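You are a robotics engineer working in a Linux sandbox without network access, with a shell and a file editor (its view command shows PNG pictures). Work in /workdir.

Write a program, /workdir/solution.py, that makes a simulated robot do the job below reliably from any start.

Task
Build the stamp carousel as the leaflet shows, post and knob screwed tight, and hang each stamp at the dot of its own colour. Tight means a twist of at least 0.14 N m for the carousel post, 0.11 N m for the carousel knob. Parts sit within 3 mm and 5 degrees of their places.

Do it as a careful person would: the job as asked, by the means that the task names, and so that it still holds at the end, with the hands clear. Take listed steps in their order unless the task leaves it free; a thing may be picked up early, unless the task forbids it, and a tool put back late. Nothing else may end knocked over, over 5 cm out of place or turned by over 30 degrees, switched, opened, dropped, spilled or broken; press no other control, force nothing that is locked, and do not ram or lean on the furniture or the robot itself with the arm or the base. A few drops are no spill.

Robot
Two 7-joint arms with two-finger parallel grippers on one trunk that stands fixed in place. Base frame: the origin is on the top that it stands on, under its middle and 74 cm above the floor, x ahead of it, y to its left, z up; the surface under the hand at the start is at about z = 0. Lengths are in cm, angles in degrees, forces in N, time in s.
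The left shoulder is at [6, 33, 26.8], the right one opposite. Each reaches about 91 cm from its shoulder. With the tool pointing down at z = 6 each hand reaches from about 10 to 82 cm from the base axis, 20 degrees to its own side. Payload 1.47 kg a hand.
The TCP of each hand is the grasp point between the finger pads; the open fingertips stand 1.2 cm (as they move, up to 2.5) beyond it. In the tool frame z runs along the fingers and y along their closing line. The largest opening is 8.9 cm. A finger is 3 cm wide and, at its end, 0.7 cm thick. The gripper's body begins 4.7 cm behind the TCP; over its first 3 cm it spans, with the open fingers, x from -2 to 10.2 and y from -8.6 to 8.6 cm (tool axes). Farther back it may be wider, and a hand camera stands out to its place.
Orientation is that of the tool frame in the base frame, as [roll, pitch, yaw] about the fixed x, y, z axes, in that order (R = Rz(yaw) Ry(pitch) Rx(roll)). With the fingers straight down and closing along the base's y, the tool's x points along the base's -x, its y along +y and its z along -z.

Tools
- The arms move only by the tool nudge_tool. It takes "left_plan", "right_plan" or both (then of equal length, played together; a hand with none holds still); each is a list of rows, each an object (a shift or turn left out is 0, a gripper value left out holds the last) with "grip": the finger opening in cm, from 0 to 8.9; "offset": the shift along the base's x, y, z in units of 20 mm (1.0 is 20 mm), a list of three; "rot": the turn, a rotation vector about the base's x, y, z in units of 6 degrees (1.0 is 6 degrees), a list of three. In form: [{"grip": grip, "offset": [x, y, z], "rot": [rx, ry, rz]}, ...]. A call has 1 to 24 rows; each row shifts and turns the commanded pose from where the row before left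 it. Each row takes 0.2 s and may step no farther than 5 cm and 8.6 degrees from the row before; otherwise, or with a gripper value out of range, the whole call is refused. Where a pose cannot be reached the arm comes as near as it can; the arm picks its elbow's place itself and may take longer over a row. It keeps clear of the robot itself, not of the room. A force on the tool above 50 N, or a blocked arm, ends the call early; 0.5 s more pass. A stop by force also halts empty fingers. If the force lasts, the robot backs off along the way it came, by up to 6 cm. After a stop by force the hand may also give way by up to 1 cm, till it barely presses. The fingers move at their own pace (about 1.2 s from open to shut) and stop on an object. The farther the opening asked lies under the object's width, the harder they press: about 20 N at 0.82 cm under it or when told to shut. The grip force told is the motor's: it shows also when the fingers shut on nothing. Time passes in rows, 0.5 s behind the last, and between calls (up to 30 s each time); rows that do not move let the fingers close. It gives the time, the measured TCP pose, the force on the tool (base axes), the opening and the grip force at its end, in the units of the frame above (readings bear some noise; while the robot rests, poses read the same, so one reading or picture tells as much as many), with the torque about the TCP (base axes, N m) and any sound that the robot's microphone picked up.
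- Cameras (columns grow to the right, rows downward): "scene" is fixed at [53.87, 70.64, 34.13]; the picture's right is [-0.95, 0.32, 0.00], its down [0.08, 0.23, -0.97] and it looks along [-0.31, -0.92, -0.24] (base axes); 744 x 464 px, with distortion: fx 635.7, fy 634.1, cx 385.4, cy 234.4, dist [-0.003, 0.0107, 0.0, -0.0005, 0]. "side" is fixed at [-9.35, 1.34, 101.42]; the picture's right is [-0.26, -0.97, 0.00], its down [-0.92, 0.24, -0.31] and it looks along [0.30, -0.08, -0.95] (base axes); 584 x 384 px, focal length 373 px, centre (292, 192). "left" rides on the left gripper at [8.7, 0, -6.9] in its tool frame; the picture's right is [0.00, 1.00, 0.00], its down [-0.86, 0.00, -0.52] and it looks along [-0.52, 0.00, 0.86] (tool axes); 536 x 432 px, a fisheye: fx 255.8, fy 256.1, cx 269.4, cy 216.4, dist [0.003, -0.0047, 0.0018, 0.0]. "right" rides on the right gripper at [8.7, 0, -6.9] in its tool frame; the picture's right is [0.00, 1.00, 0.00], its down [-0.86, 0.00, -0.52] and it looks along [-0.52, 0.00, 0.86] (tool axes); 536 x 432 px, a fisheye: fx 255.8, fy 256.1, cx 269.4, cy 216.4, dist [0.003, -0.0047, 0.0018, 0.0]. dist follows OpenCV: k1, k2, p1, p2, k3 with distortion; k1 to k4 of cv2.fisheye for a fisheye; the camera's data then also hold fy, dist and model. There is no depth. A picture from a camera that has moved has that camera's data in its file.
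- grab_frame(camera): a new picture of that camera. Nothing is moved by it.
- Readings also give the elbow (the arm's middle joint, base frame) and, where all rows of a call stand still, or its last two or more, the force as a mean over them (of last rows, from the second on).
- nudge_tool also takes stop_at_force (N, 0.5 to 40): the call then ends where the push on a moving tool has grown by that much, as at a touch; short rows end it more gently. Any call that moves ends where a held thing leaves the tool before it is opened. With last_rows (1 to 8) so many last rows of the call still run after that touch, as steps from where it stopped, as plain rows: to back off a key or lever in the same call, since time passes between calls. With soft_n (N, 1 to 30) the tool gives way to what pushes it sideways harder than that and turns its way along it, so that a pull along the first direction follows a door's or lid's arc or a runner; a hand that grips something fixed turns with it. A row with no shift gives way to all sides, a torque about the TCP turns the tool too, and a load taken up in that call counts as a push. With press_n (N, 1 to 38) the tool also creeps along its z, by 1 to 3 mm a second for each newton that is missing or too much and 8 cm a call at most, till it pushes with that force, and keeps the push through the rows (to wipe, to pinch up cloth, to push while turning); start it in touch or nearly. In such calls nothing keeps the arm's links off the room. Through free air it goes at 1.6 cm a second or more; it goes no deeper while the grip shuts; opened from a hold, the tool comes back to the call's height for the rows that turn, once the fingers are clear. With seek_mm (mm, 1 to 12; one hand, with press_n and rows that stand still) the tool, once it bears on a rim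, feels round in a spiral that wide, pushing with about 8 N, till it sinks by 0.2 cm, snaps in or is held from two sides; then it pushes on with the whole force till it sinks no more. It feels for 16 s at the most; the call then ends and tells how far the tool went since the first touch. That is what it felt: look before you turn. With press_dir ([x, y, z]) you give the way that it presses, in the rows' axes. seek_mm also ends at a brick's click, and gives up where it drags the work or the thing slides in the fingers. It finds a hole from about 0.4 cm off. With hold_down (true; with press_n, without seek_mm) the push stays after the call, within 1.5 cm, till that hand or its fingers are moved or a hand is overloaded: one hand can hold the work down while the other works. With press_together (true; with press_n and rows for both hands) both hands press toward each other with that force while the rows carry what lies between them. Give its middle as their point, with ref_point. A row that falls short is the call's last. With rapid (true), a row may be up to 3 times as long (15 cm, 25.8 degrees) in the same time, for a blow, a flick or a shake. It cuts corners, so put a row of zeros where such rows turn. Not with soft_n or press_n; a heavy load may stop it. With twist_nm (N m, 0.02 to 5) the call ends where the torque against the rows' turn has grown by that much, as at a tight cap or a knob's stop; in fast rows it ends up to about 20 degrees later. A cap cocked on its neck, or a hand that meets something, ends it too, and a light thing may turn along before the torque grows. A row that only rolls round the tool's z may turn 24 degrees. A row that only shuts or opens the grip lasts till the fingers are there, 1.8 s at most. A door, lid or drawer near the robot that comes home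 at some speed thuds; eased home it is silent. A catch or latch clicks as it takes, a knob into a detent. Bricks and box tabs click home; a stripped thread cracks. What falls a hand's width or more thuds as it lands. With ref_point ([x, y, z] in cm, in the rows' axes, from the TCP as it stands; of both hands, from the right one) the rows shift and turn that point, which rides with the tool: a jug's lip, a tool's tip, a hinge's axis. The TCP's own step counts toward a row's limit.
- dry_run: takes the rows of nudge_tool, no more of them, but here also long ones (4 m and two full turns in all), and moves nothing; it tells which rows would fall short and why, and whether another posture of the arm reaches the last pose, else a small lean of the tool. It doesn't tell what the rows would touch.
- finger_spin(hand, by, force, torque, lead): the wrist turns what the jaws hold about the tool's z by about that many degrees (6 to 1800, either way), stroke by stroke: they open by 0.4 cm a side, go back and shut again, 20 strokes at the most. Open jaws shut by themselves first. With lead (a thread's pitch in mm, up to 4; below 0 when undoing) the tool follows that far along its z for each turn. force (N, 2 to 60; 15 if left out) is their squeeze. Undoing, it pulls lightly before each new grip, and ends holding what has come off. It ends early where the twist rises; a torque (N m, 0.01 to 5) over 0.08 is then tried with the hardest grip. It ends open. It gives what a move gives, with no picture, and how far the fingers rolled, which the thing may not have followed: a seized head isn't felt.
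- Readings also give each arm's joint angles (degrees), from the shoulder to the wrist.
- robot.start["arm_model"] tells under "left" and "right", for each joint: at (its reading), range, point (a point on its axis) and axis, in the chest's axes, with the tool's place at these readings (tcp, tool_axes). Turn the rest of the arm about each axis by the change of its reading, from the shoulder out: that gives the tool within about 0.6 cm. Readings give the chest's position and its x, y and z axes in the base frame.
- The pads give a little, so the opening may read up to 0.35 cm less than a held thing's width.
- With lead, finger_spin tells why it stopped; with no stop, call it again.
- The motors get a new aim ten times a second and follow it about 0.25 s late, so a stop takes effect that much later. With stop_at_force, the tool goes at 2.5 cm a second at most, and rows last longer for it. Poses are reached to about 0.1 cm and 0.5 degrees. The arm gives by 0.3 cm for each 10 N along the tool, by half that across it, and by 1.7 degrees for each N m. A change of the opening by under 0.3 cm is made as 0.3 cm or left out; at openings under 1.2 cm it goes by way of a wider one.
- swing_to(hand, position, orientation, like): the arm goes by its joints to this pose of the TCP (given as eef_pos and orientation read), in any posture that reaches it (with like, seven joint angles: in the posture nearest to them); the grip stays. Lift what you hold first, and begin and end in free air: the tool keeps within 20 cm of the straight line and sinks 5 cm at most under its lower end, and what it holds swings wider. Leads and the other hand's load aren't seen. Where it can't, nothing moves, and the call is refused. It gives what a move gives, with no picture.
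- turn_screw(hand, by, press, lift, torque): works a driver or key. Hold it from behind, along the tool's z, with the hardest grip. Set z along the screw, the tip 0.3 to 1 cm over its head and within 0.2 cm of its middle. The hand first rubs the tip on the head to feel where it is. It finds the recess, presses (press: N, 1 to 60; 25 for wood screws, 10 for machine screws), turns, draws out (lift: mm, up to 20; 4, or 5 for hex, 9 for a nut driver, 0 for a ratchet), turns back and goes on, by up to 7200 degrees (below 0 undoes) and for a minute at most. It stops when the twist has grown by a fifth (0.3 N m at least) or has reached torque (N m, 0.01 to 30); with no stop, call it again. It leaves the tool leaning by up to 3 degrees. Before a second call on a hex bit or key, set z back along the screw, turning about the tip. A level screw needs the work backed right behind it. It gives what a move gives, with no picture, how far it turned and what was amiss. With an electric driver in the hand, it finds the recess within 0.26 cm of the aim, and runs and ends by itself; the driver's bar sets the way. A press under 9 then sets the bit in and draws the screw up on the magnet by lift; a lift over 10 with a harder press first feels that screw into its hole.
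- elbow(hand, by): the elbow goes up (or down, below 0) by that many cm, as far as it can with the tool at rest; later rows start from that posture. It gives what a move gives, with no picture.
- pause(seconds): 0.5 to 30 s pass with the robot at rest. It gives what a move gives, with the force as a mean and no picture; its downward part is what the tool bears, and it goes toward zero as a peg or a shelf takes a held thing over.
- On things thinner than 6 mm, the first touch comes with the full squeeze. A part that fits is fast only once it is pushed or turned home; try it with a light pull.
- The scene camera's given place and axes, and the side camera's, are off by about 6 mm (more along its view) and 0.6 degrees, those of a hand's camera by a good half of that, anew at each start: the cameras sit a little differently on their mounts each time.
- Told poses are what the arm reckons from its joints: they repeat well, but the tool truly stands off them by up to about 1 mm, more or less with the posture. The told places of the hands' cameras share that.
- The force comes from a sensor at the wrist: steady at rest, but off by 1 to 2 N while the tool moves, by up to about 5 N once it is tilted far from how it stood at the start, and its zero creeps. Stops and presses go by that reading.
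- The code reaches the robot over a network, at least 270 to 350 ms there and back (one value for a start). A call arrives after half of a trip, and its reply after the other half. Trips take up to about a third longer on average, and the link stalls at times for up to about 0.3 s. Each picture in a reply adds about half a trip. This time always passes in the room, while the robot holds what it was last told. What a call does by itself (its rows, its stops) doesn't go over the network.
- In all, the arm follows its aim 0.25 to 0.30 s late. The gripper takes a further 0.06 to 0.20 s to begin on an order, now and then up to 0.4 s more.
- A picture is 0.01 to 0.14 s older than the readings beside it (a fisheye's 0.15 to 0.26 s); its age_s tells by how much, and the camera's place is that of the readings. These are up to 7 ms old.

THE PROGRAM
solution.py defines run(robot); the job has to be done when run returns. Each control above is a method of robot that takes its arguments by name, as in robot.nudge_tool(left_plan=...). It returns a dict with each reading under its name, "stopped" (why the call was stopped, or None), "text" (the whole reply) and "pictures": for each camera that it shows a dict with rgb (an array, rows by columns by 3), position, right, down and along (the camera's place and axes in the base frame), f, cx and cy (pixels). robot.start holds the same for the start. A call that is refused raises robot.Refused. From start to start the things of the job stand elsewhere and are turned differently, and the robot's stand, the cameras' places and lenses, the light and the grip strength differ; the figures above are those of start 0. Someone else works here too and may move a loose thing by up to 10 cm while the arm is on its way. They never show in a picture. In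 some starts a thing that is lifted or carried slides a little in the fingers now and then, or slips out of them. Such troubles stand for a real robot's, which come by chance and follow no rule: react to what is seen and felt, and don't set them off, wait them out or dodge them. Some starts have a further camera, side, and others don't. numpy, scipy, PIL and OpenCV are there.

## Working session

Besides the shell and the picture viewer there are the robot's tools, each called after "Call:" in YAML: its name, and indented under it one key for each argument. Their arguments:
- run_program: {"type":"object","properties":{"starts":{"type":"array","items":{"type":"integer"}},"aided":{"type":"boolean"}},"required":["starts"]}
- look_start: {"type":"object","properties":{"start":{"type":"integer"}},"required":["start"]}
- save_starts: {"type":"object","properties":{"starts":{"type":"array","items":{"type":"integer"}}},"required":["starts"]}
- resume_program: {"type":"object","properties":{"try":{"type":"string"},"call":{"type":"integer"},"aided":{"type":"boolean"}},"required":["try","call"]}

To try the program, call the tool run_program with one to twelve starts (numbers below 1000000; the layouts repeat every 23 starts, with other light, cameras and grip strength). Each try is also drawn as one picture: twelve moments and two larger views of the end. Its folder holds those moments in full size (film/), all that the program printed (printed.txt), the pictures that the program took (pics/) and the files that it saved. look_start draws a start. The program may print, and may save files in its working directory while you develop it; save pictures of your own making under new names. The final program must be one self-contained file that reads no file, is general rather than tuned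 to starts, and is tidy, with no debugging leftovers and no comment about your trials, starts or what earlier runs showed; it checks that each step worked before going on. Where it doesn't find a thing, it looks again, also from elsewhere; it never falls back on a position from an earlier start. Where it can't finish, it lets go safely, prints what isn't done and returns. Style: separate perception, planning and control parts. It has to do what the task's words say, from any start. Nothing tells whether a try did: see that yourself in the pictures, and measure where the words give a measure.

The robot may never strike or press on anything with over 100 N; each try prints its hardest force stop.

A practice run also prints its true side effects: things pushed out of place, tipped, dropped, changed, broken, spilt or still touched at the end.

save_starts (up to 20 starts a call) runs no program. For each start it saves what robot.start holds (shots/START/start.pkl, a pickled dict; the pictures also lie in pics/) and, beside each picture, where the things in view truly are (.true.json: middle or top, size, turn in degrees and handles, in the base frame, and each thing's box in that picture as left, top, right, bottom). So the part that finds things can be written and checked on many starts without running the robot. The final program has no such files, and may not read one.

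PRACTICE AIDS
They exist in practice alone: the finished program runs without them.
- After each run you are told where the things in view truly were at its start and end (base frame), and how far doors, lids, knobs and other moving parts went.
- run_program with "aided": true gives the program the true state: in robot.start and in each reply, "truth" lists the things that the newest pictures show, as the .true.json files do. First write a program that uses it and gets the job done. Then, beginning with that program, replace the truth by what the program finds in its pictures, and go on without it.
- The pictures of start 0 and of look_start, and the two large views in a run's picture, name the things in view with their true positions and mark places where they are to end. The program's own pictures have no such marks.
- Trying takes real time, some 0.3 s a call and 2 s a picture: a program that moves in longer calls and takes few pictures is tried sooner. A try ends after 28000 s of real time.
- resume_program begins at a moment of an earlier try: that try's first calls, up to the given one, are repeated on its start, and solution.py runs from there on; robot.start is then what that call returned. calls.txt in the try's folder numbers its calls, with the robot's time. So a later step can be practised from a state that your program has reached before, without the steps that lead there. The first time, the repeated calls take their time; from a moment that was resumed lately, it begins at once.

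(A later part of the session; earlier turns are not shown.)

```bash
cd /workdir && cat src/00_head.py src/08_solids.py src/10_kit.py
```

```text
"""Builds the stamp carousel as its leaflet shows.

Lengths are in cm, angles in degrees and forces in N, all in the base frame
unless a name says otherwise. The file has five parts: the shapes of the kit
and the robot, perception, planning, control, and the job itself.
"""
import functools
import itertools
from dataclasses import dataclass, field, replace

import cv2
import numpy as np
from scipy import ndimage
from scipy.optimize import least_squares, linear_sum_assignment
from scipy.spatial.transform import Rotation

UP = np.array([0.0, 0.0, 1.0])


class Trouble(Exception):
    """A step did not work out; the message says what was seen or felt."""


def unit(v):
    v = np.asarray(v, float)
    return v / np.maximum(np.linalg.norm(v, axis=-1, keepdims=True), 1e-12)


def norm(v):
    return np.linalg.norm(v, axis=-1)


def turn(axis, angle):
    return Rotation.from_rotvec(unit(axis) * angle, degrees=True).as_matrix()


def rotvec(rot):
    return Rotation.from_matrix(rot).as_rotvec(degrees=True)


def heading(angle):
    a = np.radians(angle)
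    return np.stack([np.cos(a), np.sin(a), np.zeros_like(a)], -1)


def azimuth(v):
    return float(np.degrees(np.arctan2(v[1], v[0])))


def wrap(angle, period=360.0):
    return (angle + period / 2) % period - period / 2


def angle_between(a, b):
    return float(np.degrees(np.arccos(np.clip(unit(a) @ unit(b), -1, 1))))


def grid(xs, ys):
    """Points on the table, indexed by x and then by y."""
    return np.stack(np.meshgrid(xs, ys, [0.0], indexing="ij"), -1)[:, :, 0]


@dataclass(frozen=True, eq=False)
class Pose:
    """A rigid frame: its origin and its axes (the columns of rot)."""
    pos: np.ndarray
    rot: np.ndarray = field(default_factory=lambda: np.eye(3))

    @staticmethod
    def upright(x, y, z=0.0, yaw=0.0):
        return Pose(np.array([x, y, z], float), turn(UP, yaw))

    def __matmul__(self, other):
        return Pose(self.pos + self.rot @ other.pos, self.rot @ other.rot)

    def __call__(self, points):
        return np.asarray(points, float) @ self.rot.T + self.pos

    def inverse(self):
        return Pose(-self.rot.T @ self.pos, self.rot.T)

    def shifted(self, by):
        return Pose(self.pos + by, self.rot)

    def turned(self, rot, about):
        return Pose(about + rot @ (self.pos - about), rot @ self.rot)

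    def toward(self, other, share):
        step = Rotation.from_rotvec(rotvec(other.rot @ self.rot.T) * share, degrees=True)
        return Pose(self.pos + share * (other.pos - self.pos), step.as_matrix() @ self.rot)

    @property
    def axis(self):
        return self.rot[:, 2]

    @property
    def yaw(self):
        return azimuth(self.rot[:, 0])

    @property
    def tilt(self):
        return angle_between(self.axis, UP)
# =============================================================================
# Shapes
# =============================================================================

EDGE_SPACING = 0.25


class Solid:
    """A piece of a part that can be drawn in outline and can hide what lies behind it."""
    low = high = np.zeros(3)
    paint = None

    def contains(self, points):
        return np.zeros(points.shape[:-1], bool)

    def hides(self, points, eye):
        ray = eye - points + 1e-9
        a, b = (self.low - points) / ray, (self.high - points) / ray
        enter, leave = np.minimum(a, b).max(1).clip(0), np.maximum(a, b).min(1).clip(None, 1)
        hit = enter < leave
        if hit.any():
            t = enter[hit, None] + (leave - enter)[hit, None] * np.linspace(0.03, 0.97, 14)
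            hit[hit] = self.contains(points[hit, None] + t[..., None] * ray[hit, None]).any(1)
        return hit


def spaced(a, b, spacing=EDGE_SPACING):
    count = max(1, round(norm(b - a) / spacing))
    return a + (np.arange(count)[:, None] + 0.5) / count * (b - a)


def across(points, tangents, outward, eye):
    """Outward directions that are square to an edge and to the line of sight."""
    normals = unit(np.cross(tangents, eye - points))
    return normals * np.sign((normals * outward).sum(-1, keepdims=True))


class Lathe(Solid):
    """A turned piece round the z axis, given by (radius, height) corners from the bottom up."""

    def __init__(self, paint, *corners):
        self.paint = paint
        self.profile = np.array([(0, corners[0][1]), *corners, (0, corners[-1][1])], float)
        step = np.diff(self.profile, axis=0)
        self.normals = unit(step[:, ::-1] * (1, -1))
        radius = self.profile[:, 0].max()
        self.low = np.array([-radius, -radius, corners[0][1]])
        self.high = np.array([radius, radius, corners[-1][1]])

    def contains(self, points):
        r, z = self.profile.T
        return norm(points[..., :2]) < np.interp(points[..., 2], z + 1e-6 * np.arange(len(z)), r)

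    def outline(self, eye):
        away, bearing = max(norm(eye[:2]), 1e-6), azimuth(eye)
        found = []
        for a, b, (nr, nz) in zip(self.profile, self.profile[1:], self.normals):
            cosine = (nr * a[0] + nz * (a[1] - eye[2])) / (nr * away + 1e-9)
            if abs(cosine) < 1:
                for angle in np.degrees(np.arccos(cosine)) * np.array([-1, 1]):
                    out, rz = heading(bearing + angle), spaced(a, b, 1.4 * EDGE_SPACING)
                    found.append((rz[:, :1] * out + rz[:, 1:] * UP, np.tile(nr * out + nz * UP, (len(rz), 1))))
        for (r, z), below, above in zip(self.profile[1:], self.normals, self.normals[1:]):
            if below[0] * above[1] > below[1] * above[0]:
                out = heading(np.arange(0, 360, min(30, np.degrees(EDGE_SPACING / r))))
                points = r * out + z * UP
                faces = [n[0] * out + n[1] * UP for n in (below, above)]
                facing = [(face * (eye - points)).sum(1, keepdims=True) for face in faces]
                rim = (facing[0] * facing[1] < 0)[:, 0]
                normals = unit(faces[0] * abs(facing[1]) + faces[1] * abs(facing[0]))
                found.append((points[rim], normals[rim]))
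        return tuple(np.vstack(column) for column in zip(*found))


class Prism(Solid):
    """An upright piece whose plan is a polygon, with its corners given anticlockwise."""
    GRAIN = 0.05

    def __init__(self, paint, corners, bottom, top):
        self.paint = paint
        self.corners = np.column_stack([corners, np.zeros(len(corners))])
        self.low, self.high = self.corners.min(0) + bottom * UP, self.corners.max(0) + top * UP
        cells = np.round((self.corners - self.low)[:, :2] / self.GRAIN).astype(np.int32)
        self._plan = cv2.fillPoly(np.zeros(cells.max(0)[::-1] + 2, np.uint8), [cells], 1) > 0
        following = np.roll(self.corners, -1, 0)
        self._ways = unit(following - self.corners)
        edges = [spaced(a, b) for a, b in zip(self.corners, following)]
        self._points = np.vstack(edges)
        self._tangents = np.repeat(self._ways, [len(edge) for edge in edges], 0)

    def contains(self, points):
        cells = np.round((points - self.low)[..., :2] / self.GRAIN).astype(int)
        return self._plan[cells[..., 1], cells[..., 0]]

    def outline(self, eye):
        outward = np.cross(self._tangents, UP)
        front = (outward * (eye - self._points)).sum(1) > 0
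        found = [(self._points[~front] + self.high[2] * UP, self._tangents[~front], outward[~front] + UP),
                 (self._points[front] + self.low[2] * UP, self._tangents[front], outward[front] - UP)]
        if self.high[2] - self.low[2] > 2 * EDGE_SPACING:
            found.append((self._points[front] + self.high[2] * UP, self._tangents[front], outward[front] - UP))
            sides = np.cross(self._ways, UP)
            for corner, before, after in zip(self.corners, np.roll(sides, 1, 0), sides):
                if (before @ (eye - corner)) * (after @ (eye - corner)) < 0:
                    points = spaced(corner + self.low[2] * UP, corner + self.high[2] * UP)
                    found.append((points, points * 0 + UP, points * 0 + before + after))
        points, tangents, outward = (np.vstack(column) for column in zip(*found))
        return points, across(points, tangents, outward, eye)


class Circles(Solid):
    """Level circles on an upper face: dots and the mouths of holes."""

    def __init__(self, centres, radius):
        out = heading(np.arange(0, 360, min(30, np.degrees(EDGE_SPACING / radius))))
        self._points = np.vstack([np.add(centre, radius * out) for centre in centres]) + 0.02 * UP
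        self._outward = np.tile(out, (len(centres), 1))

    def outline(self, eye):
        return self._points, across(self._points, np.cross(UP, self._outward), self._outward, eye)


def rectangle(length, width):
    return np.array([(-1, -1), (1, -1), (1, 1), (-1, 1)]) * (length / 2, width / 2)
# Colours as (lightness, red over green, blue over green): logarithms, against the bare table.
# Each has a middle value and the leeway on either side of it.
PAINTS = {
    "bare": ((0.0, 0.0, 0.0), (0.45, 0.015, 0.02)), "dark": ((-1.55, -0.02, 0.02), (0.8, 0.06, 0.1)),
    "wood": ((-0.72, 0.19, -0.3), (0.45, 0.1, 0.2)), "sheet": ((-0.3, -0.04, 0.09), (0.35, 0.03, 0.05)),
    "plate": ((-0.4, -0.1, 0.14), (0.35, 0.03, 0.04)), "steel": ((-0.52, -0.02, 0.02), (0.24, 0.05, 0.07)),
    "blue": ((-0.65, -0.37, 0.78), (0.35, 0.16, 0.25)), "orange": ((-0.6, 0.6, -0.87), (0.35, 0.12, 0.38)),
    "white": ((0.1, -0.01, 0.02), (0.35, 0.03, 0.04)), "green": ((-0.88, -0.82, -0.62), (0.35, 0.3, 0.22)),
    "purple": ((-0.65, 0.48, 0.85), (0.35, 0.17, 0.25)), "red": ((-0.77, 1.05, -0.02), (0.4, 0.35, 0.14)),
    "black": ((-1.2, 0.0, -0.01), (0.5, 0.06, 0.11)), "yellow": ((-0.43, 0.13, -1.22), (0.42, 0.07, 0.55)),
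    "teal": ((-0.6, -1.08, 0.04), (0.35, 0.42, 0.08)), "brown": ((-1.05, 0.34, -0.3), (0.28, 0.08, 0.16)),
    "grey": ((-0.58, -0.035, 0.05), (0.22, 0.025, 0.045)), "pink": ((-0.23, 0.56, 0.33), (0.3, 0.13, 0.1))}
UPRIGHT = Pose(np.zeros(3))
ON_PLATE = Pose(1.2 * UP)


def lying(height, tilt=90.0, spin=0.0):
    """A resting pose with the axis tipped toward x and its lower end that high."""
    return Pose(height * UP, turn((0, 1, 0), tilt) @ turn(UP, spin))


class Shape:
    """A part of the kit. It stands on z = 0 with its axis along z.

    barrels are cylinders (end, end, radius) that enclose it, falls are the other poses that it
    can rest in, and period is the least turn about z after which it looks the same (0: any).
    """

    def __init__(self, name, solids, barrels, falls=(), period=0):
        self.name, self.solids, self.falls, self.period = name, solids, falls, period
        self.barrels = np.array([np.r_[a, b, radius] for a, b, radius in barrels], float)
        self.height = max(solid.high[2] for solid in solids)

    def outline(self, eye):
        return tuple(np.vstack(column) for column in zip(*(solid.outline(eye) for solid in self.solids)))

    def filling(self):
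        """Points strewn through each painted solid."""
        rng = np.random.default_rng(0)
        strewn = [(solid, rng.uniform(solid.low, solid.high, (1500, 3))) for solid in self.solids if solid.paint]
        return [(solid, points[solid.contains(points)]) for solid, points in strewn]

    def probes(self):
        """Points well inside the part, with the paint that they show from every side."""
        found = []
        for solid, points in self.filling:
            margin = np.minimum(0.35, 0.3 * (solid.high - solid.low))
            for shift in np.vstack([np.diag(margin), -np.diag(margin)]):
                points = points[((points + shift > solid.low) & (points + shift < solid.high)).all(1)]
                points = points[solid.contains(points + shift)]
            found.append((solid.paint, scattered(points, 24 if solid.paint == "sheet" else 10)))
        return found


def scattered(points, count):
    """Some of the points, as far from each other as may be."""
    chosen, apart = [], norm(points - points.mean(0))
    for _ in range(count):
        chosen.append(points[apart.argmax()])
        apart = np.minimum(apart, norm(points - chosen[-1]))
    return np.array(chosen)


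def barrel(radius, bottom, top):
    return bottom * UP, top * UP, radius


class Stamp(Shape):
    """A knob stamp; its label faces along x."""
    WIDTH, BLOCK_TOP, KNOB_RADIUS = 1.9, 1.3, 1.12

    def __init__(self, colour, length, knob_bottom, top):
        self.length, self.knob_bottom = length, knob_bottom
        r, droop = self.KNOB_RADIUS, np.degrees((length / 2 - self.KNOB_RADIUS) / (top - 2.0))
        super().__init__(f"{colour} stamp", [
            Prism("wood", rectangle(self.WIDTH, length), 0.15, self.BLOCK_TOP),
            Lathe(None, (0.4, 1.0), (0.4, knob_bottom + 0.3)),
            Lathe(colour, (r - 0.25, knob_bottom), (r, knob_bottom + 0.35), (r, top - 0.72),
                  (r - 0.22, top - 0.25), (r - 0.72, top))],
            [((0, -length / 2, 0.65), (0, length / 2, 0.65), 1.15), barrel(0.4, 0, top), barrel(r, knob_bottom, top)],
            falls=[lying(0.95, 88.0), lying(length / 2 + 0.2, 90.0 + droop, 90.0)], period=180)


class ForkDisc(Shape):
    """A disc with a hub and a fork for each stamp; colours run anticlockwise from x."""
    THICKNESS, HUB_TOP, DOT_RADIUS = 0.22, 2.2, 0.76

    def __init__(self, name, reach, core, hub, colours, stamp_size):
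        self.reach, self.hub, self.colours = reach, hub, colours
        self.stamps = [Stamp(colour, *stamp_size) for colour in colours]
        self.seat = reach - 1.52
        self.bearings = np.arange(len(colours)) * 360 / len(colours)
        self.dots = heading(self.bearings) * (reach - 3.55) + self.THICKNESS * UP
        arm, slot, root = 1.26, 0.48, reach - 2.1
        half = [(np.sqrt(core ** 2 - arm ** 2), arm), (reach - 0.25, arm), (reach, arm - 0.2), (reach, slot + 0.25),
                (reach - 0.5, slot), (root + 0.3, slot), (root + 0.05, slot / 2)]
        fork = np.array([(x, -y, 0) for x, y in half] + [(x, y, 0) for x, y in half[::-1]])
        plan = np.vstack([fork @ turn(UP, bearing).T for bearing in self.bearings])[:, :2]
        super().__init__(name, [
            Prism("sheet", plan, 0.0, self.THICKNESS), Lathe("dark", (hub, 0.0), (hub, self.HUB_TOP)),
            Circles(self.dots, self.DOT_RADIUS), Circles([self.HUB_TOP * UP], 0.52)],
            [barrel(reach, 0, 0.3), barrel(hub, 0, self.HUB_TOP)], period=360)

    def probes(self):
        return super().probes + [(colour, dot[None]) for colour, dot in zip(self.colours, self.dots)]


FOOT = Shape("foot", [Lathe("dark", (5.7, 0.0), (6.0, 0.3), (6.0, 0.95), (1.5, 1.8)),
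                      Lathe(None, (0.38, 1.7), (0.38, 2.8))], [barrel(6.0, 0, 1.8), barrel(0.4, 0, 2.8)])
POST = Shape("post", [Lathe("steel", (1.2, 0.0), (1.2, 5.8)), Lathe("steel", (0.48, 5.6), (0.48, 16.35)),
                      Lathe(None, (0.3, 16.2), (0.3, 17.3))],
             [barrel(1.2, 0, 5.8), barrel(0.5, 0, 17.3)], falls=[lying(1.2)])
SPACER = Shape("spacer", [Lathe("dark", (1.03, 0.0), (1.03, 6.2)), Circles([6.2 * UP], 0.53)],
               [barrel(1.05, 0, 6.2)], falls=[lying(1.03)])
KNOB = Shape("knob", [Lathe("dark", (0.85, 0.0), (0.85, 1.3)),
                      Lathe("dark", (1.3, 1.25), (1.5, 1.45), (1.5, 2.2), (1.25, 2.45))], [barrel(1.5, 0, 2.45)])
PEG_PLATE = Shape("peg plate", [Prism("plate", rectangle(10.4, 5.0), 0.0, 1.2)],
                  [((x, 0, 0), (x, 0, 1.2), 3.1) for x in (-3.4, 0, 3.4)], period=180)
LARGE_DISC = ForkDisc("large disc", 8.1, 4.0, 1.2,
                      ["blue", "orange", "white", "green", "purple", "red", "black", "yellow"], (4.0, 4.55, 6.65))
SMALL_DISC = ForkDisc("small disc", 6.1, 2.2, 1.15, ["teal", "brown", "grey", "pink"], (3.0, 3.95, 6.1))
STAMPS = LARGE_DISC.stamps + SMALL_DISC.stamps
```

```bash
cd /workdir && cat src/12_robot.py src/20_camera.py src/22_room.py src/24_fit.py src/26_calib.py src/28_find.py
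```

```text
# Capsules round the links of the left arm, from its shoulder with all joints
# at zero: link, two ends, radius. The right arm is its mirror image.
LINK_CAPSULES = [
    (0, (0, 0, -25), (0, 0, -11), 4.8), (1, (0, 0, -10), (0, 3, -1), 4.9),
    (2, (0, -7, 0), (0, -7, 11.5), 4.9), (2, (0, -3.5, 11.5), (0, 0, 11.5), 4.8),
    (2, (0, 0, 15), (0, 0, 19), 4.8), (3, (1, 0, 22), (5.25, -2.5, 29.3), 4.7),
    (4, (5.25, 7, 29.3), (-2.5, 7, 38.5), 4.7), (4, (-2.5, 3.5, 38.5), (-2.5, 0, 38.5), 4.7),
    (4, (-2.5, 0, 42), (-2.5, 0, 49), 4.7), (5, (-2.5, 1, 51), (-2.5, 6, 62), 3.9),
    (6, (-2.5, 5, 63.5), (-2.5, -2, 63.5), 4.3), (6, (-6.3, 0, 63.5), (-10.1, 0, 63.5), 4.3),
    (6, (-10.1, 0, 67), (-10.1, 0, 70.5), 4.4)]
MAST_CAPSULES = [((0, 0, 1), (0, 0, 6), 4.9), ((5.3, 0, 10.5), (-7, 0, 10.5), 3.0),
                 ((0, 0, 11), (-19, 0, 85), 2.3)]
HEADROOM = 75.0
TOOL_DOWN = np.diag([-1.0, 1.0, -1.0])
CAMERA_AT = np.array([8.7, 0.0, -6.9])
CAMERA_LEAN = 31.0
WIDE_OPEN = 8.9
HAND_PLAN = Pose(np.zeros(3), np.roll(np.eye(3), 1, 0))


def beads(a, b, radius, spacing=3.0):
    """Spheres (x, y, z, radius) that fill a capsule."""
    count = int(np.ceil(norm(np.subtract(b, a)) / spacing)) + 1
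    return np.column_stack([np.linspace(a, b, count), np.full(count, radius)])


def fingertip(gap):
    """How far the fingertips stand beyond the TCP at this opening."""
    return np.sqrt(5.5 ** 2 - (gap / 2 - 0.9) ** 2) - 3.0


def hand_spheres(gap):
    """Spheres round the gripper and its camera, in the tool frame."""
    tip, half = fingertip(gap), gap / 2
    side = [(x, half + 0.4, tip - back, 0.5) for x in (-1.1, 0, 1.1) for back in (0.5, 1.6, 2.8)]
    side += [(x, half + 1.2, tip - 4.6, 1.0) for x in (-0.7, 0.7)]
    side += [(0, half + 2.7, tip - 6.1, 1.0), (0, 4.7 + 0.34 * gap, -4.5 - 0.25 * gap, 1.0),
             (0, 3.1, -6.8, 2.3), (0, 2.4, -10, 2.9), (0, 1.5, -13.3, 3.6)]
    middle = [(0, 0, -6.8, 2.3), (0, 0, -10, 2.9), (-4.4, 0, -9.8, 2.1), (-4.4, 0, -11.4, 2.1),
              (9.2, 0, -8.5, 2.1), (6.8, 0, -10.4, 1.0), (4.8, 0, -11.9, 1.0)]
    return np.vstack([side, np.multiply(side, (1, -1, 1, 1)), middle])


def placed(spheres, pose):
    return np.column_stack([pose(spheres[:, :3]), spheres[:, 3]])


@functools.lru_cache(maxsize=64)
def hand_solids(gap):
    """What the hand hides from its camera, as prisms in the frame HAND_PLAN."""
    tip, half = fingertip(gap), gap / 2 - 0.05
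    finger = np.array([(half, tip + 0.1), (half, tip - 4.2), (half + 2.2, tip - 4.2), (half + 1.3, tip - 3.3),
                       (half + 1.2, tip - 1.2), (half + 0.85, tip + 0.1)])
    knuckle = np.array([(half + 0.2, tip - 4.0), (half + 0.2, tip - 6.0), (0.8, -5.5), (7.0, -7.0),
                        (5.7 + 0.36 * gap, -4.1 - 0.25 * gap), (half + 3.4, tip - 5.0), (half + 2.2, tip - 3.8)])
    solids = [Prism("dark", rectangle(11.0, 8.0) - (0, 8.5), -2.4, 2.4)]
    for corners, depth in ((finger, 1.65), (knuckle, 1.6)):
        solids += [Prism("dark", corners * (side, 1), -depth, depth) for side in (1, -1)]
    return solids
# =============================================================================
# Perception
# =============================================================================

class Mount:
    """How a hand camera truly sits, counted from the place that the robot tells for it."""

    def __init__(self):
        self.error = Pose(np.zeros(3))


class Picture:
    """One picture of a hand camera, with colours scaled so that the bare table reads one."""
    FIELD = 61.0

    def __init__(self, data, tool, gap, mount, body):
        axes = np.column_stack([data["right"], data["down"], data["along"]])
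        self.told = Pose(np.array(data["position"], float), Rotation.from_matrix(axes).as_matrix())
        self.tool, self.gap, self.mount = tool, gap, mount
        self.focal = np.array([data["f"], data.get("fy", data["f"])], float)
        self.centre = np.array([data["cx"], data["cy"]], float)
        self.distortion = np.r_[np.array(data.get("dist", np.zeros(4)), float)[::-1], 1.0]
        self.rgb = cv2.GaussianBlur(np.asarray(data["rgb"], np.float32), (0, 0), 0.7)
        self.size = np.array(self.rgb.shape[1::-1])
        self.depth = self._robot_depth(body)
        self.rgb /= self._table_colour()

    @property
    def camera(self):
        return self.told @ self.mount.error

    def _robot_depth(self, body):
        """For each pixel, how far one sees before the robot's body is in the way."""
        depth = np.full(self.size[::-1], 1e3, np.float32)
        eye, ring = self.camera.pos, heading(np.arange(0, 360, 30))
        for *centre, radius in body[np.argsort(-norm(body[:, :3] - eye))]:
            ray = centre - eye
            if norm(ray) > radius + 1 and angle_between(ray, self.camera.axis) < 100:
                facing = Rotation.align_vectors([ray], [UP])[0].as_matrix()
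                rim = centre + ring @ facing.T * radius / np.sqrt(1 - (radius / norm(ray)) ** 2)
                cv2.fillPoly(depth, [np.round(self.project(rim)).astype(np.int32)], float(norm(ray) - radius / 2))
        return depth

    def _table_colour(self):
        """The commonest light colour where the picture may show the table."""
        spots = grid(np.arange(0, 52, 1.0), np.arange(-90, 40, 1.0)).reshape(-1, 3)
        spots = spots[np.argsort(norm(spots - self.camera.pos))]
        colours = self.sample(self.project(spots[self.shows(spots)][:2500]))
        if len(colours) < 50:
            colours = self.rgb[::8, ::8].reshape(-1, 3)
        light = colours.sum(1)
        return np.median(colours[light >= np.percentile(light, 40)], 0).clip(8)

    def project(self, points, camera=None):
        local = (camera or self.camera).inverse()(points)
        aside = norm(local[..., :2]) + 1e-9
        angle = np.arctan2(aside, local[..., 2])
        stretch = angle * np.polyval(self.distortion, angle ** 2) / aside
        return local[..., :2] * stretch[..., None] * self.focal + self.centre

    def covers(self, pixels, border=3):
        inside = ((pixels > border) & (pixels < self.size - 1 - border)).all(-1)
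        return inside & (norm((pixels - self.centre) / self.focal) < np.radians(self.FIELD))

    def sample(self, pixels, layer=None):
        layer = self.rgb if layer is None else layer
        flat = pixels.reshape(-1, 2).astype(np.float32)
        rows = np.resize(flat, (len(flat) // 1024 + 1, 1024, 2))
        values = cv2.remap(layer, rows, None, cv2.INTER_LINEAR, borderMode=cv2.BORDER_REPLICATE)
        return values.reshape(-1, *layer.shape[2:])[:len(flat)].reshape(*pixels.shape[:-1], *layer.shape[2:])

    def shows(self, points, things=()):
        """Which points are in the picture and behind neither the robot nor one of the things."""
        eye, pixels = self.camera.pos, self.project(points)
        seen = self.covers(pixels)
        column, row = pixels[seen].astype(int).T
        seen[seen] = norm(points[seen] - eye) < self.depth[row, column]
        for solids, pose in [(hand_solids(self.gap), self.tool @ HAND_PLAN)] + [
                (thing.shape.solids, thing.pose) for thing in things]:
            local = pose.inverse()
            for solid in solids:
                seen[seen] = ~solid.hides(local(points[seen]), local(eye))
        return seen
@dataclass(frozen=True)
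class Line:
    """A straight line on the table: a point on it, and the azimuth of its free side."""
    point: np.ndarray
    facing: float

    def distance(self, points):
        return (points - self.point) @ heading(self.facing)


@dataclass(frozen=True)
class Room:
    """The wall on the right and the leaflet, which leans back from its lower edge to the rear wall."""
    walls: tuple
    leaflet: Line = Line(np.array([47.0, 0.0, 0.0]), 180.0)
    SLOPE = np.radians(62.0)
    DEPTH = 15.0

    @staticmethod
    def around(body):
        """The tightest room that the robot could stand in as it does."""
        walls = []
        for facing in (80.0, 100.0):
            reach = (body[:, :3] @ heading(facing) - body[:, 3]).min() - 2.5
            walls.append(Line(reach * heading(facing), facing))
        return Room(tuple(walls))

    def distance(self, points):
        ahead, z = self.leaflet.distance(points), points[..., 2]
        return np.minimum.reduce([ahead * np.sin(self.SLOPE) + z * np.cos(self.SLOPE), ahead + self.DEPTH,
                                  HEADROOM - z, *(wall.distance(points) for wall in self.walls)])


def long_edge(pictures, origin, facing, length, depth):
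    """The nearest long straight edge on the table beyond origin, or None.

    It is sought up to depth away, about square to the azimuth facing, over the given length.
    """
    cell, frame = 0.25, Pose.upright(*origin[:2], yaw=facing + 180)
    sideways = np.arange(-length / 2, length / 2, 0.75)
    points = frame(grid(np.arange(-6, depth + 6, cell), sideways))
    total, count = np.zeros(points.shape[:2]), np.zeros(points.shape[:2])
    for picture in pictures:
        pixels = picture.project(points)
        step = 1.5 * unit(picture.project(points + 0.1 * heading(facing)) - pixels)
        near, far = picture.sample(pixels + step), picture.sample(pixels - step)
        contrast = norm(near - far) / (norm(near + far) / 2 + 0.4)
        seen = picture.shows(points.reshape(-1, 3)).reshape(points.shape[:2])
        total += seen * ndimage.maximum_filter1d(seen * contrast ** 2 / (contrast ** 2 + 0.06 ** 2), 3, 0)
        count += seen
    offsets, angles = np.arange(0, depth, cell), np.arange(-12, 12.1, 0.5)
    rows = np.round((6 + offsets[:, None, None] + np.tan(np.radians(angles))[:, None] * sideways) / cell)
    cells = rows.astype(int).clip(0, len(points) - 1), np.arange(len(sideways))
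    score = total[cells].sum(-1) / count[cells].sum(-1).clip(0.4 * len(sideways))
    score -= ndimage.minimum_filter1d(score, int(5 / cell), 0)
    best = score.max(1)
    peaks = (best == ndimage.maximum_filter1d(best, int(4 / cell))) & (best > max(0.3, 0.6 * best.max()))
    if not peaks.any():
        return None
    first = peaks.argmax()
    return Line(frame((offsets[first], 0, 0)), facing - angles[score[first].argmax()])


def find_wall(pictures):
    return long_edge(pictures, np.array([25.0, -38.0, 0.0]), 90.0, 54.0, 60.0)


def find_leaflet(pictures, wall):
    return long_edge(pictures, np.array([44.0, wall.point[1] + 36.0, 0.0]), 180.0, 36.0, 20.0)
@dataclass(frozen=True)
class Thing:
    """A shape at a pose, and the share of its outline that pictures bore out."""
    shape: Shape
    pose: Pose
    support: float = 0.0

    def at(self, pose):
        return Thing(self.shape, pose)


class Trace:
    """The outline of a thing as one picture should show it, and the edges that lie near it."""
    FAINT = 0.035

    def __init__(self, thing, picture, others, reach):
        eye = picture.camera.pos
        points, normals = thing.shape.outline(thing.pose.inverse()(eye))
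        points, normals = thing.pose(points), normals @ thing.pose.rot.T
        seen = picture.shows(points + 0.06 * normals, [thing]) & picture.shows(points, others)
        self.picture, self.points, normals = picture, points[seen], normals[seen]
        self.pixels = picture.project(self.points)
        along = unit(picture.project(self.points + 0.02 * unit(np.cross(normals, eye - self.points))) - self.pixels)
        self.normals = along[:, ::-1] * (1, -1)
        self.reach = int(np.ceil(reach)) + 1
        steps = np.arange(-self.reach - 1, self.reach + 2)[:, None, None]
        strip = picture.sample(self.pixels[:, None, None] + steps * self.normals[:, None, None]
                               + np.array([-1.2, 0, 1.2])[:, None] * along[:, None, None])
        line = strip.mean(2)
        self.slope = norm(line[:, 2:] - line[:, :-2]) / 2
        askew = norm(strip[:, 1:-1, 2] - strip[:, 1:-1, 0]) / 2.4
        contrast = (self.slope - 0.6 * askew).clip(0) / (line[:, 1:-1].mean(2) + 0.25)
        self.strength = contrast ** 2 / (contrast ** 2 + self.FAINT ** 2)

    def shifts(self, moved, camera=None):
        """How far the outline would move across itself, in pixels."""
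        return ((self.picture.project(moved, camera) - self.pixels) * self.normals).sum(-1)

    def edges(self, doubt):
        """For each point the offset of its likeliest edge, and how much that edge counts."""
        before, here, after = self.slope[:, :-2], self.slope[:, 1:-1], self.slope[:, 2:]
        offsets = (np.arange(1 - self.reach, self.reach)
                   + (0.5 * (before - after) / np.minimum(before - 2 * here + after, -1e-6)).clip(-0.5, 0.5))
        weight = ((here >= before) & (here >= after)) * self.strength[:, 1:-1] * np.exp(-0.5 * (offsets / doubt) ** 2)
        best = (weight * np.sqrt(here)).argmax(1)[:, None]
        return tuple(np.take_along_axis(a, best, 1)[:, 0] for a in (offsets, weight))


def displaced(frame, step):
    """The motion given by a shift and a turn (six numbers) in the frame's own axes."""
    return frame @ Pose(step[:3], Rotation.from_rotvec(step[3:], degrees=True).as_matrix()) @ frame.inverse()


def sensitivity(traces, frame):
    """Pixels of outline shift for each of the six ways of displacing a thing."""
    steps = 0.01 * np.eye(6)
    return np.vstack([np.column_stack([trace.shifts(displaced(frame, step)(trace.points)) / 0.01 for step in steps])
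                      for trace in traces])


def best_vote(traces, jacobian, span, rng):
    """The displacement within the span that lays most of the outline on edges."""
    count = {1: 100, 2: 900, 3: 2500}.get(np.count_nonzero(span), 4000)
    steps = rng.uniform(-1, 1, (count, 6)) * span
    steps[0] = 0
    reach = traces[0].reach
    strength = np.vstack([trace.strength * np.sqrt(trace.slope / ndimage.maximum_filter1d(trace.slope + 1e-6, 5, 1))
                          for trace in traces])
    strength = ndimage.gaussian_filter1d(strength, 0.3 + reach / 14, 1) - 0.5 * ndimage.uniform_filter1d(strength, 9, 1)
    some = rng.permutation(len(strength))[:500]
    offsets = np.round(steps @ jacobian[some].T).astype(int).clip(-reach, reach) + reach
    return steps[strength[some, offsets].mean(1).argmax()]


def fit(thing, pictures, span, frame=None, others=()):
    """Move a thing till its outline lies on the pictures' edges.

    span tells how far it may be off along and about the three axes of the frame,
    which is the thing's own unless another is given.
    """
    rng, span = np.random.default_rng(0), np.array(span, float)
    frame, total = frame or thing.pose, np.zeros(6)
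    reach = 2.0
    for share, doubt in ((0, 0), (1, 0), (0.3, 0), (0, 1.5), (0, 1.0), (0, 0.8), (0, 0.8)):
        traces = [Trace(thing, picture, others, max(reach * share, 3)) for picture in pictures]
        if sum(len(trace.points) for trace in traces) < 12:
            return Thing(thing.shape, thing.pose)
        jacobian = sensitivity(traces, frame)
        if doubt:
            offsets, weight = (np.concatenate(column) for column in zip(*(trace.edges(doubt) for trace in traces)))
            prior = np.diag(4 / (span + 1e-6) ** 2)
            step = np.linalg.solve(jacobian.T * weight @ jacobian + prior,
                                   jacobian.T @ (weight * offsets) - prior @ total)
        elif share:
            step = best_vote(traces, jacobian, span * share, rng)
        else:
            reach = min(40.0, np.percentile(norm(jacobian * span), 90))
            continue
        motion = displaced(frame, step)
        thing, frame, total = thing.at(motion @ thing.pose), motion @ frame, total + step
    return Thing(thing.shape, thing.pose, float(weight.mean()))
def calibrate(mount, things, pictures, doubts):
    """Adjust the camera's mount together with the places of upright things; returns the things."""
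    count, nudges = len(things), [displaced(Pose(np.zeros(3)), step) for step in 0.01 * np.eye(6)]
    for doubt in doubts:
        normal = np.diag(np.r_[np.full(6, 10.0), np.full(3 * count, 0.1)])
        pull = np.zeros(len(normal))
        pull[:6] = -10.0 * np.r_[mount.error.pos, rotvec(mount.error.rot)]
        for k, thing in enumerate(things):
            columns = np.r_[0:6, 6 + 3 * k:9 + 3 * k]
            for picture in pictures:
                trace = Trace(thing, picture, things[:k] + things[k + 1:], 2 * doubt + 1)
                if len(trace.points) > 8:
                    offsets, weight = trace.edges(doubt)
                    jacobian = np.column_stack(
                        [trace.shifts(trace.points, picture.camera @ nudge) / 0.01 for nudge in nudges]
                        + [sensitivity([trace], thing.pose)[:, (0, 1, 5)]])
                    normal[np.ix_(columns, columns)] += jacobian.T * weight @ jacobian
                    pull[columns] += jacobian.T @ (weight * offsets)
        step = np.linalg.solve(normal, pull)
        mount.error = mount.error @ displaced(Pose(np.zeros(3)), step[:6])
        things = [replace(thing, pose=thing.pose @ Pose.upright(x, y, yaw=yaw))
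                  for thing, (x, y, yaw) in zip(things, step[6:].reshape(-1, 3))]
    return things
def tones(rgb):
    """Colours in the terms of PAINTS."""
    red, green, blue = np.moveaxis(np.log(rgb + 0.03), -1, 0)
    return np.stack([(red + green + blue) / 3, red - green, blue - green], -1)


def likeness(tone, paint):
    """From one where the tone is that of the paint to zero where it is clearly another."""
    middle, leeway = np.array(PAINTS[paint], np.float32)
    excess = (np.abs(tone - middle) - leeway).clip(0) / (0.35 * leeway + (0.0, 0.012, 0.015))
    return np.exp(-(excess ** 2).sum(-1))


class Evidence:
    """What several pictures together say of the space over a patch of the table."""
    CELL = 0.4

    def __init__(self, pictures, low, high):
        self.pictures = pictures
        self.points = grid(*(np.arange(a, b, self.CELL) for a, b in zip(low, high)))
        self._levels, self._layers = {}, {}

    def level(self, index):
        """For each picture the tones at that height, and where it shows them."""
        if index not in self._levels:
            points = self.points + (index + 0.5) * self.CELL * UP
            self._levels[index] = (
                np.array([tones(picture.sample(picture.project(points))) for picture in self.pictures]),
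                np.array([picture.shows(points) for picture in self.pictures]))
        return self._levels[index]

    def layer(self, paint, index):
        """The share of the pictures that show the paint at each point of that height."""
        if (paint, index) not in self._layers:
            tone, seen = self.level(index)
            self._layers[paint, index] = ((likeness(tone, paint) * seen).sum(0) / seen.sum(0).clip(2)).astype(np.float32)
        return self._layers[paint, index]

    def _mean_over(self, paint, offsets):
        width, depth = self.points.shape[:2]
        total = np.zeros((width, depth), np.float32)
        for i, j, k in np.floor(offsets / self.CELL + (0.5, 0.5, 0)).astype(int):
            if abs(i) < width and abs(j) < depth:
                total[max(-i, 0):width - max(i, 0), max(-j, 0):depth - max(j, 0)] += self.layer(paint, max(k, 0))[
                    max(i, 0):width + min(i, 0), max(j, 0):depth + min(j, 0)]
        return total / len(offsets)

    def matches(self, shape, rest, free):
        """The likeliest poses of a shape that rests in that way, with their scores."""
        probes = [(paint, rest(points)) for paint, points in shape.probes]
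        probes += [] if rest is ON_PLATE else [("bare", surround(shape, rest))]
        period = shape.period if rest.tilt < 1 or rest.tilt > 179 else 360
        reach = max(norm(points[:, :2]).max() for _, points in probes)
        best, yaws = np.full(free.shape, -np.inf), np.zeros(free.shape)
        for yaw in np.arange(0, max(period, 1), np.clip(50 / reach, 5, 20)):
            score = np.mean([np.log(0.08 + self._mean_over(paint, points @ turn(UP, yaw).T))
                             for paint, points in probes], 0)
            yaws[score > best] = yaw
            best = np.maximum(best, score)
        peaks = np.argwhere(free & (best == ndimage.maximum_filter(best, 7)))
        peaks = peaks[np.argsort(-best[tuple(peaks.T)])[:3]]
        return [(np.exp(best[i, j]), Pose.upright(*self.points[i, j, :2], yaw=yaws[i, j]) @ rest) for i, j in peaks]


@functools.lru_cache(maxsize=None)
def surround(shape, rest):
    """Points on the table just round a resting shape."""
    plan = rest(np.vstack([points for _, points in shape.filling]))[:, :2]
    around = np.random.default_rng(0).uniform(plan.min(0) - 1.5, plan.max(0) + 1.5, (400, 2))
    apart = norm(around[:, None] - plan[::3]).min(1)
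    return np.pad(scattered(around[(apart > 0.5) & (apart < 1.0)], 20), ((0, 0), (0, 1)))


def best_views(thing, pictures, count=5):
    """The pictures that show the thing largest."""
    points = thing.pose(np.vstack([points for _, points in thing.shape.probes]))
    size = [picture.shows(points).mean() / norm(picture.camera.pos - thing.pose.pos) for picture in pictures]
    return [pictures[i] for i in np.argsort(size)[::-1][:count] if size[i] > 0]


def paint_match(thing, pictures, others=()):
    """How well the pictures show the thing's paints where they belong."""
    shares = []
    for paint, points in thing.shape.probes:
        points = thing.pose(points)
        found = [likeness(tones(picture.sample(picture.project(points))), paint)[picture.shows(points, others)]
                 for picture in pictures]
        shares += [np.concatenate(found).mean()] if sum(map(len, found)) else []
    return float(np.exp(np.log(0.08 + np.array(shares)).mean())) if shares else 0.0


def table_frame(thing):
    """An upright frame under the thing's middle."""
    return Pose.upright(*thing.pose(thing.shape.height / 2 * UP)[:2])


def fit_on_table(thing, pictures, reach, yaw, others=()):
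    """Fit a thing that rests on the table, so that it can only slide and turn."""
    turns = thing.shape.period or 1 < thing.pose.tilt < 179
    return fit(thing, pictures, (reach, reach, 0, 0, 0, yaw if turns else 0), table_frame(thing), others)


def find(shape, evidence, known, rests=(UPRIGHT,)):
    """The shape, resting on the table where no known thing is; None if it isn't seen."""
    free = barrel_distance(evidence.points + 1.5 * UP, barrels_of(known)) > 0.1
    matches = sorted((match for rest in rests for match in evidence.matches(shape, rest, free)), key=lambda m: -m[0])
    best, best_score = None, 0.0
    for score, pose in matches[:4]:
        if score > 0.25 and score > 0.7 * matches[0][0]:
            views = best_views(Thing(shape, pose), evidence.pictures)
            thing = fit_on_table(Thing(shape, pose), views, 0.9, 14, known)
            score = thing.support * paint_match(thing, views, known)
            if score > best_score:
                best, best_score = thing, score
    return best, best_score


def barrels_of(things):
    """The enclosing cylinders of things, in the base frame."""
    return np.vstack([np.zeros((0, 7))] + [
        np.column_stack([thing.pose(b[:, :3]), thing.pose(b[:, 3:6]), b[:, 6]])
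        for thing in things for b in [thing.shape.barrels]])


def barrel_distance(points, barrels):
    """Distance from each point to the nearest of the cylinders."""
    if not len(barrels):
        return np.full(points.shape[:-1], np.inf)
    middle, along = (barrels[:, :3] + barrels[:, 3:6]) / 2, barrels[:, 3:6] - barrels[:, :3]
    height = points @ unit(along).T - (middle * unit(along)).sum(1)
    squared = (points ** 2).sum(-1)[..., None] - 2 * points @ middle.T + (middle ** 2).sum(1) - height ** 2
    out, over = np.sqrt(squared.clip(0)) - barrels[:, 6], np.abs(height) - norm(along) / 2
    return (np.hypot(out.clip(0), over.clip(0)) + np.maximum(out, over).clip(None, 0)).min(-1)
```

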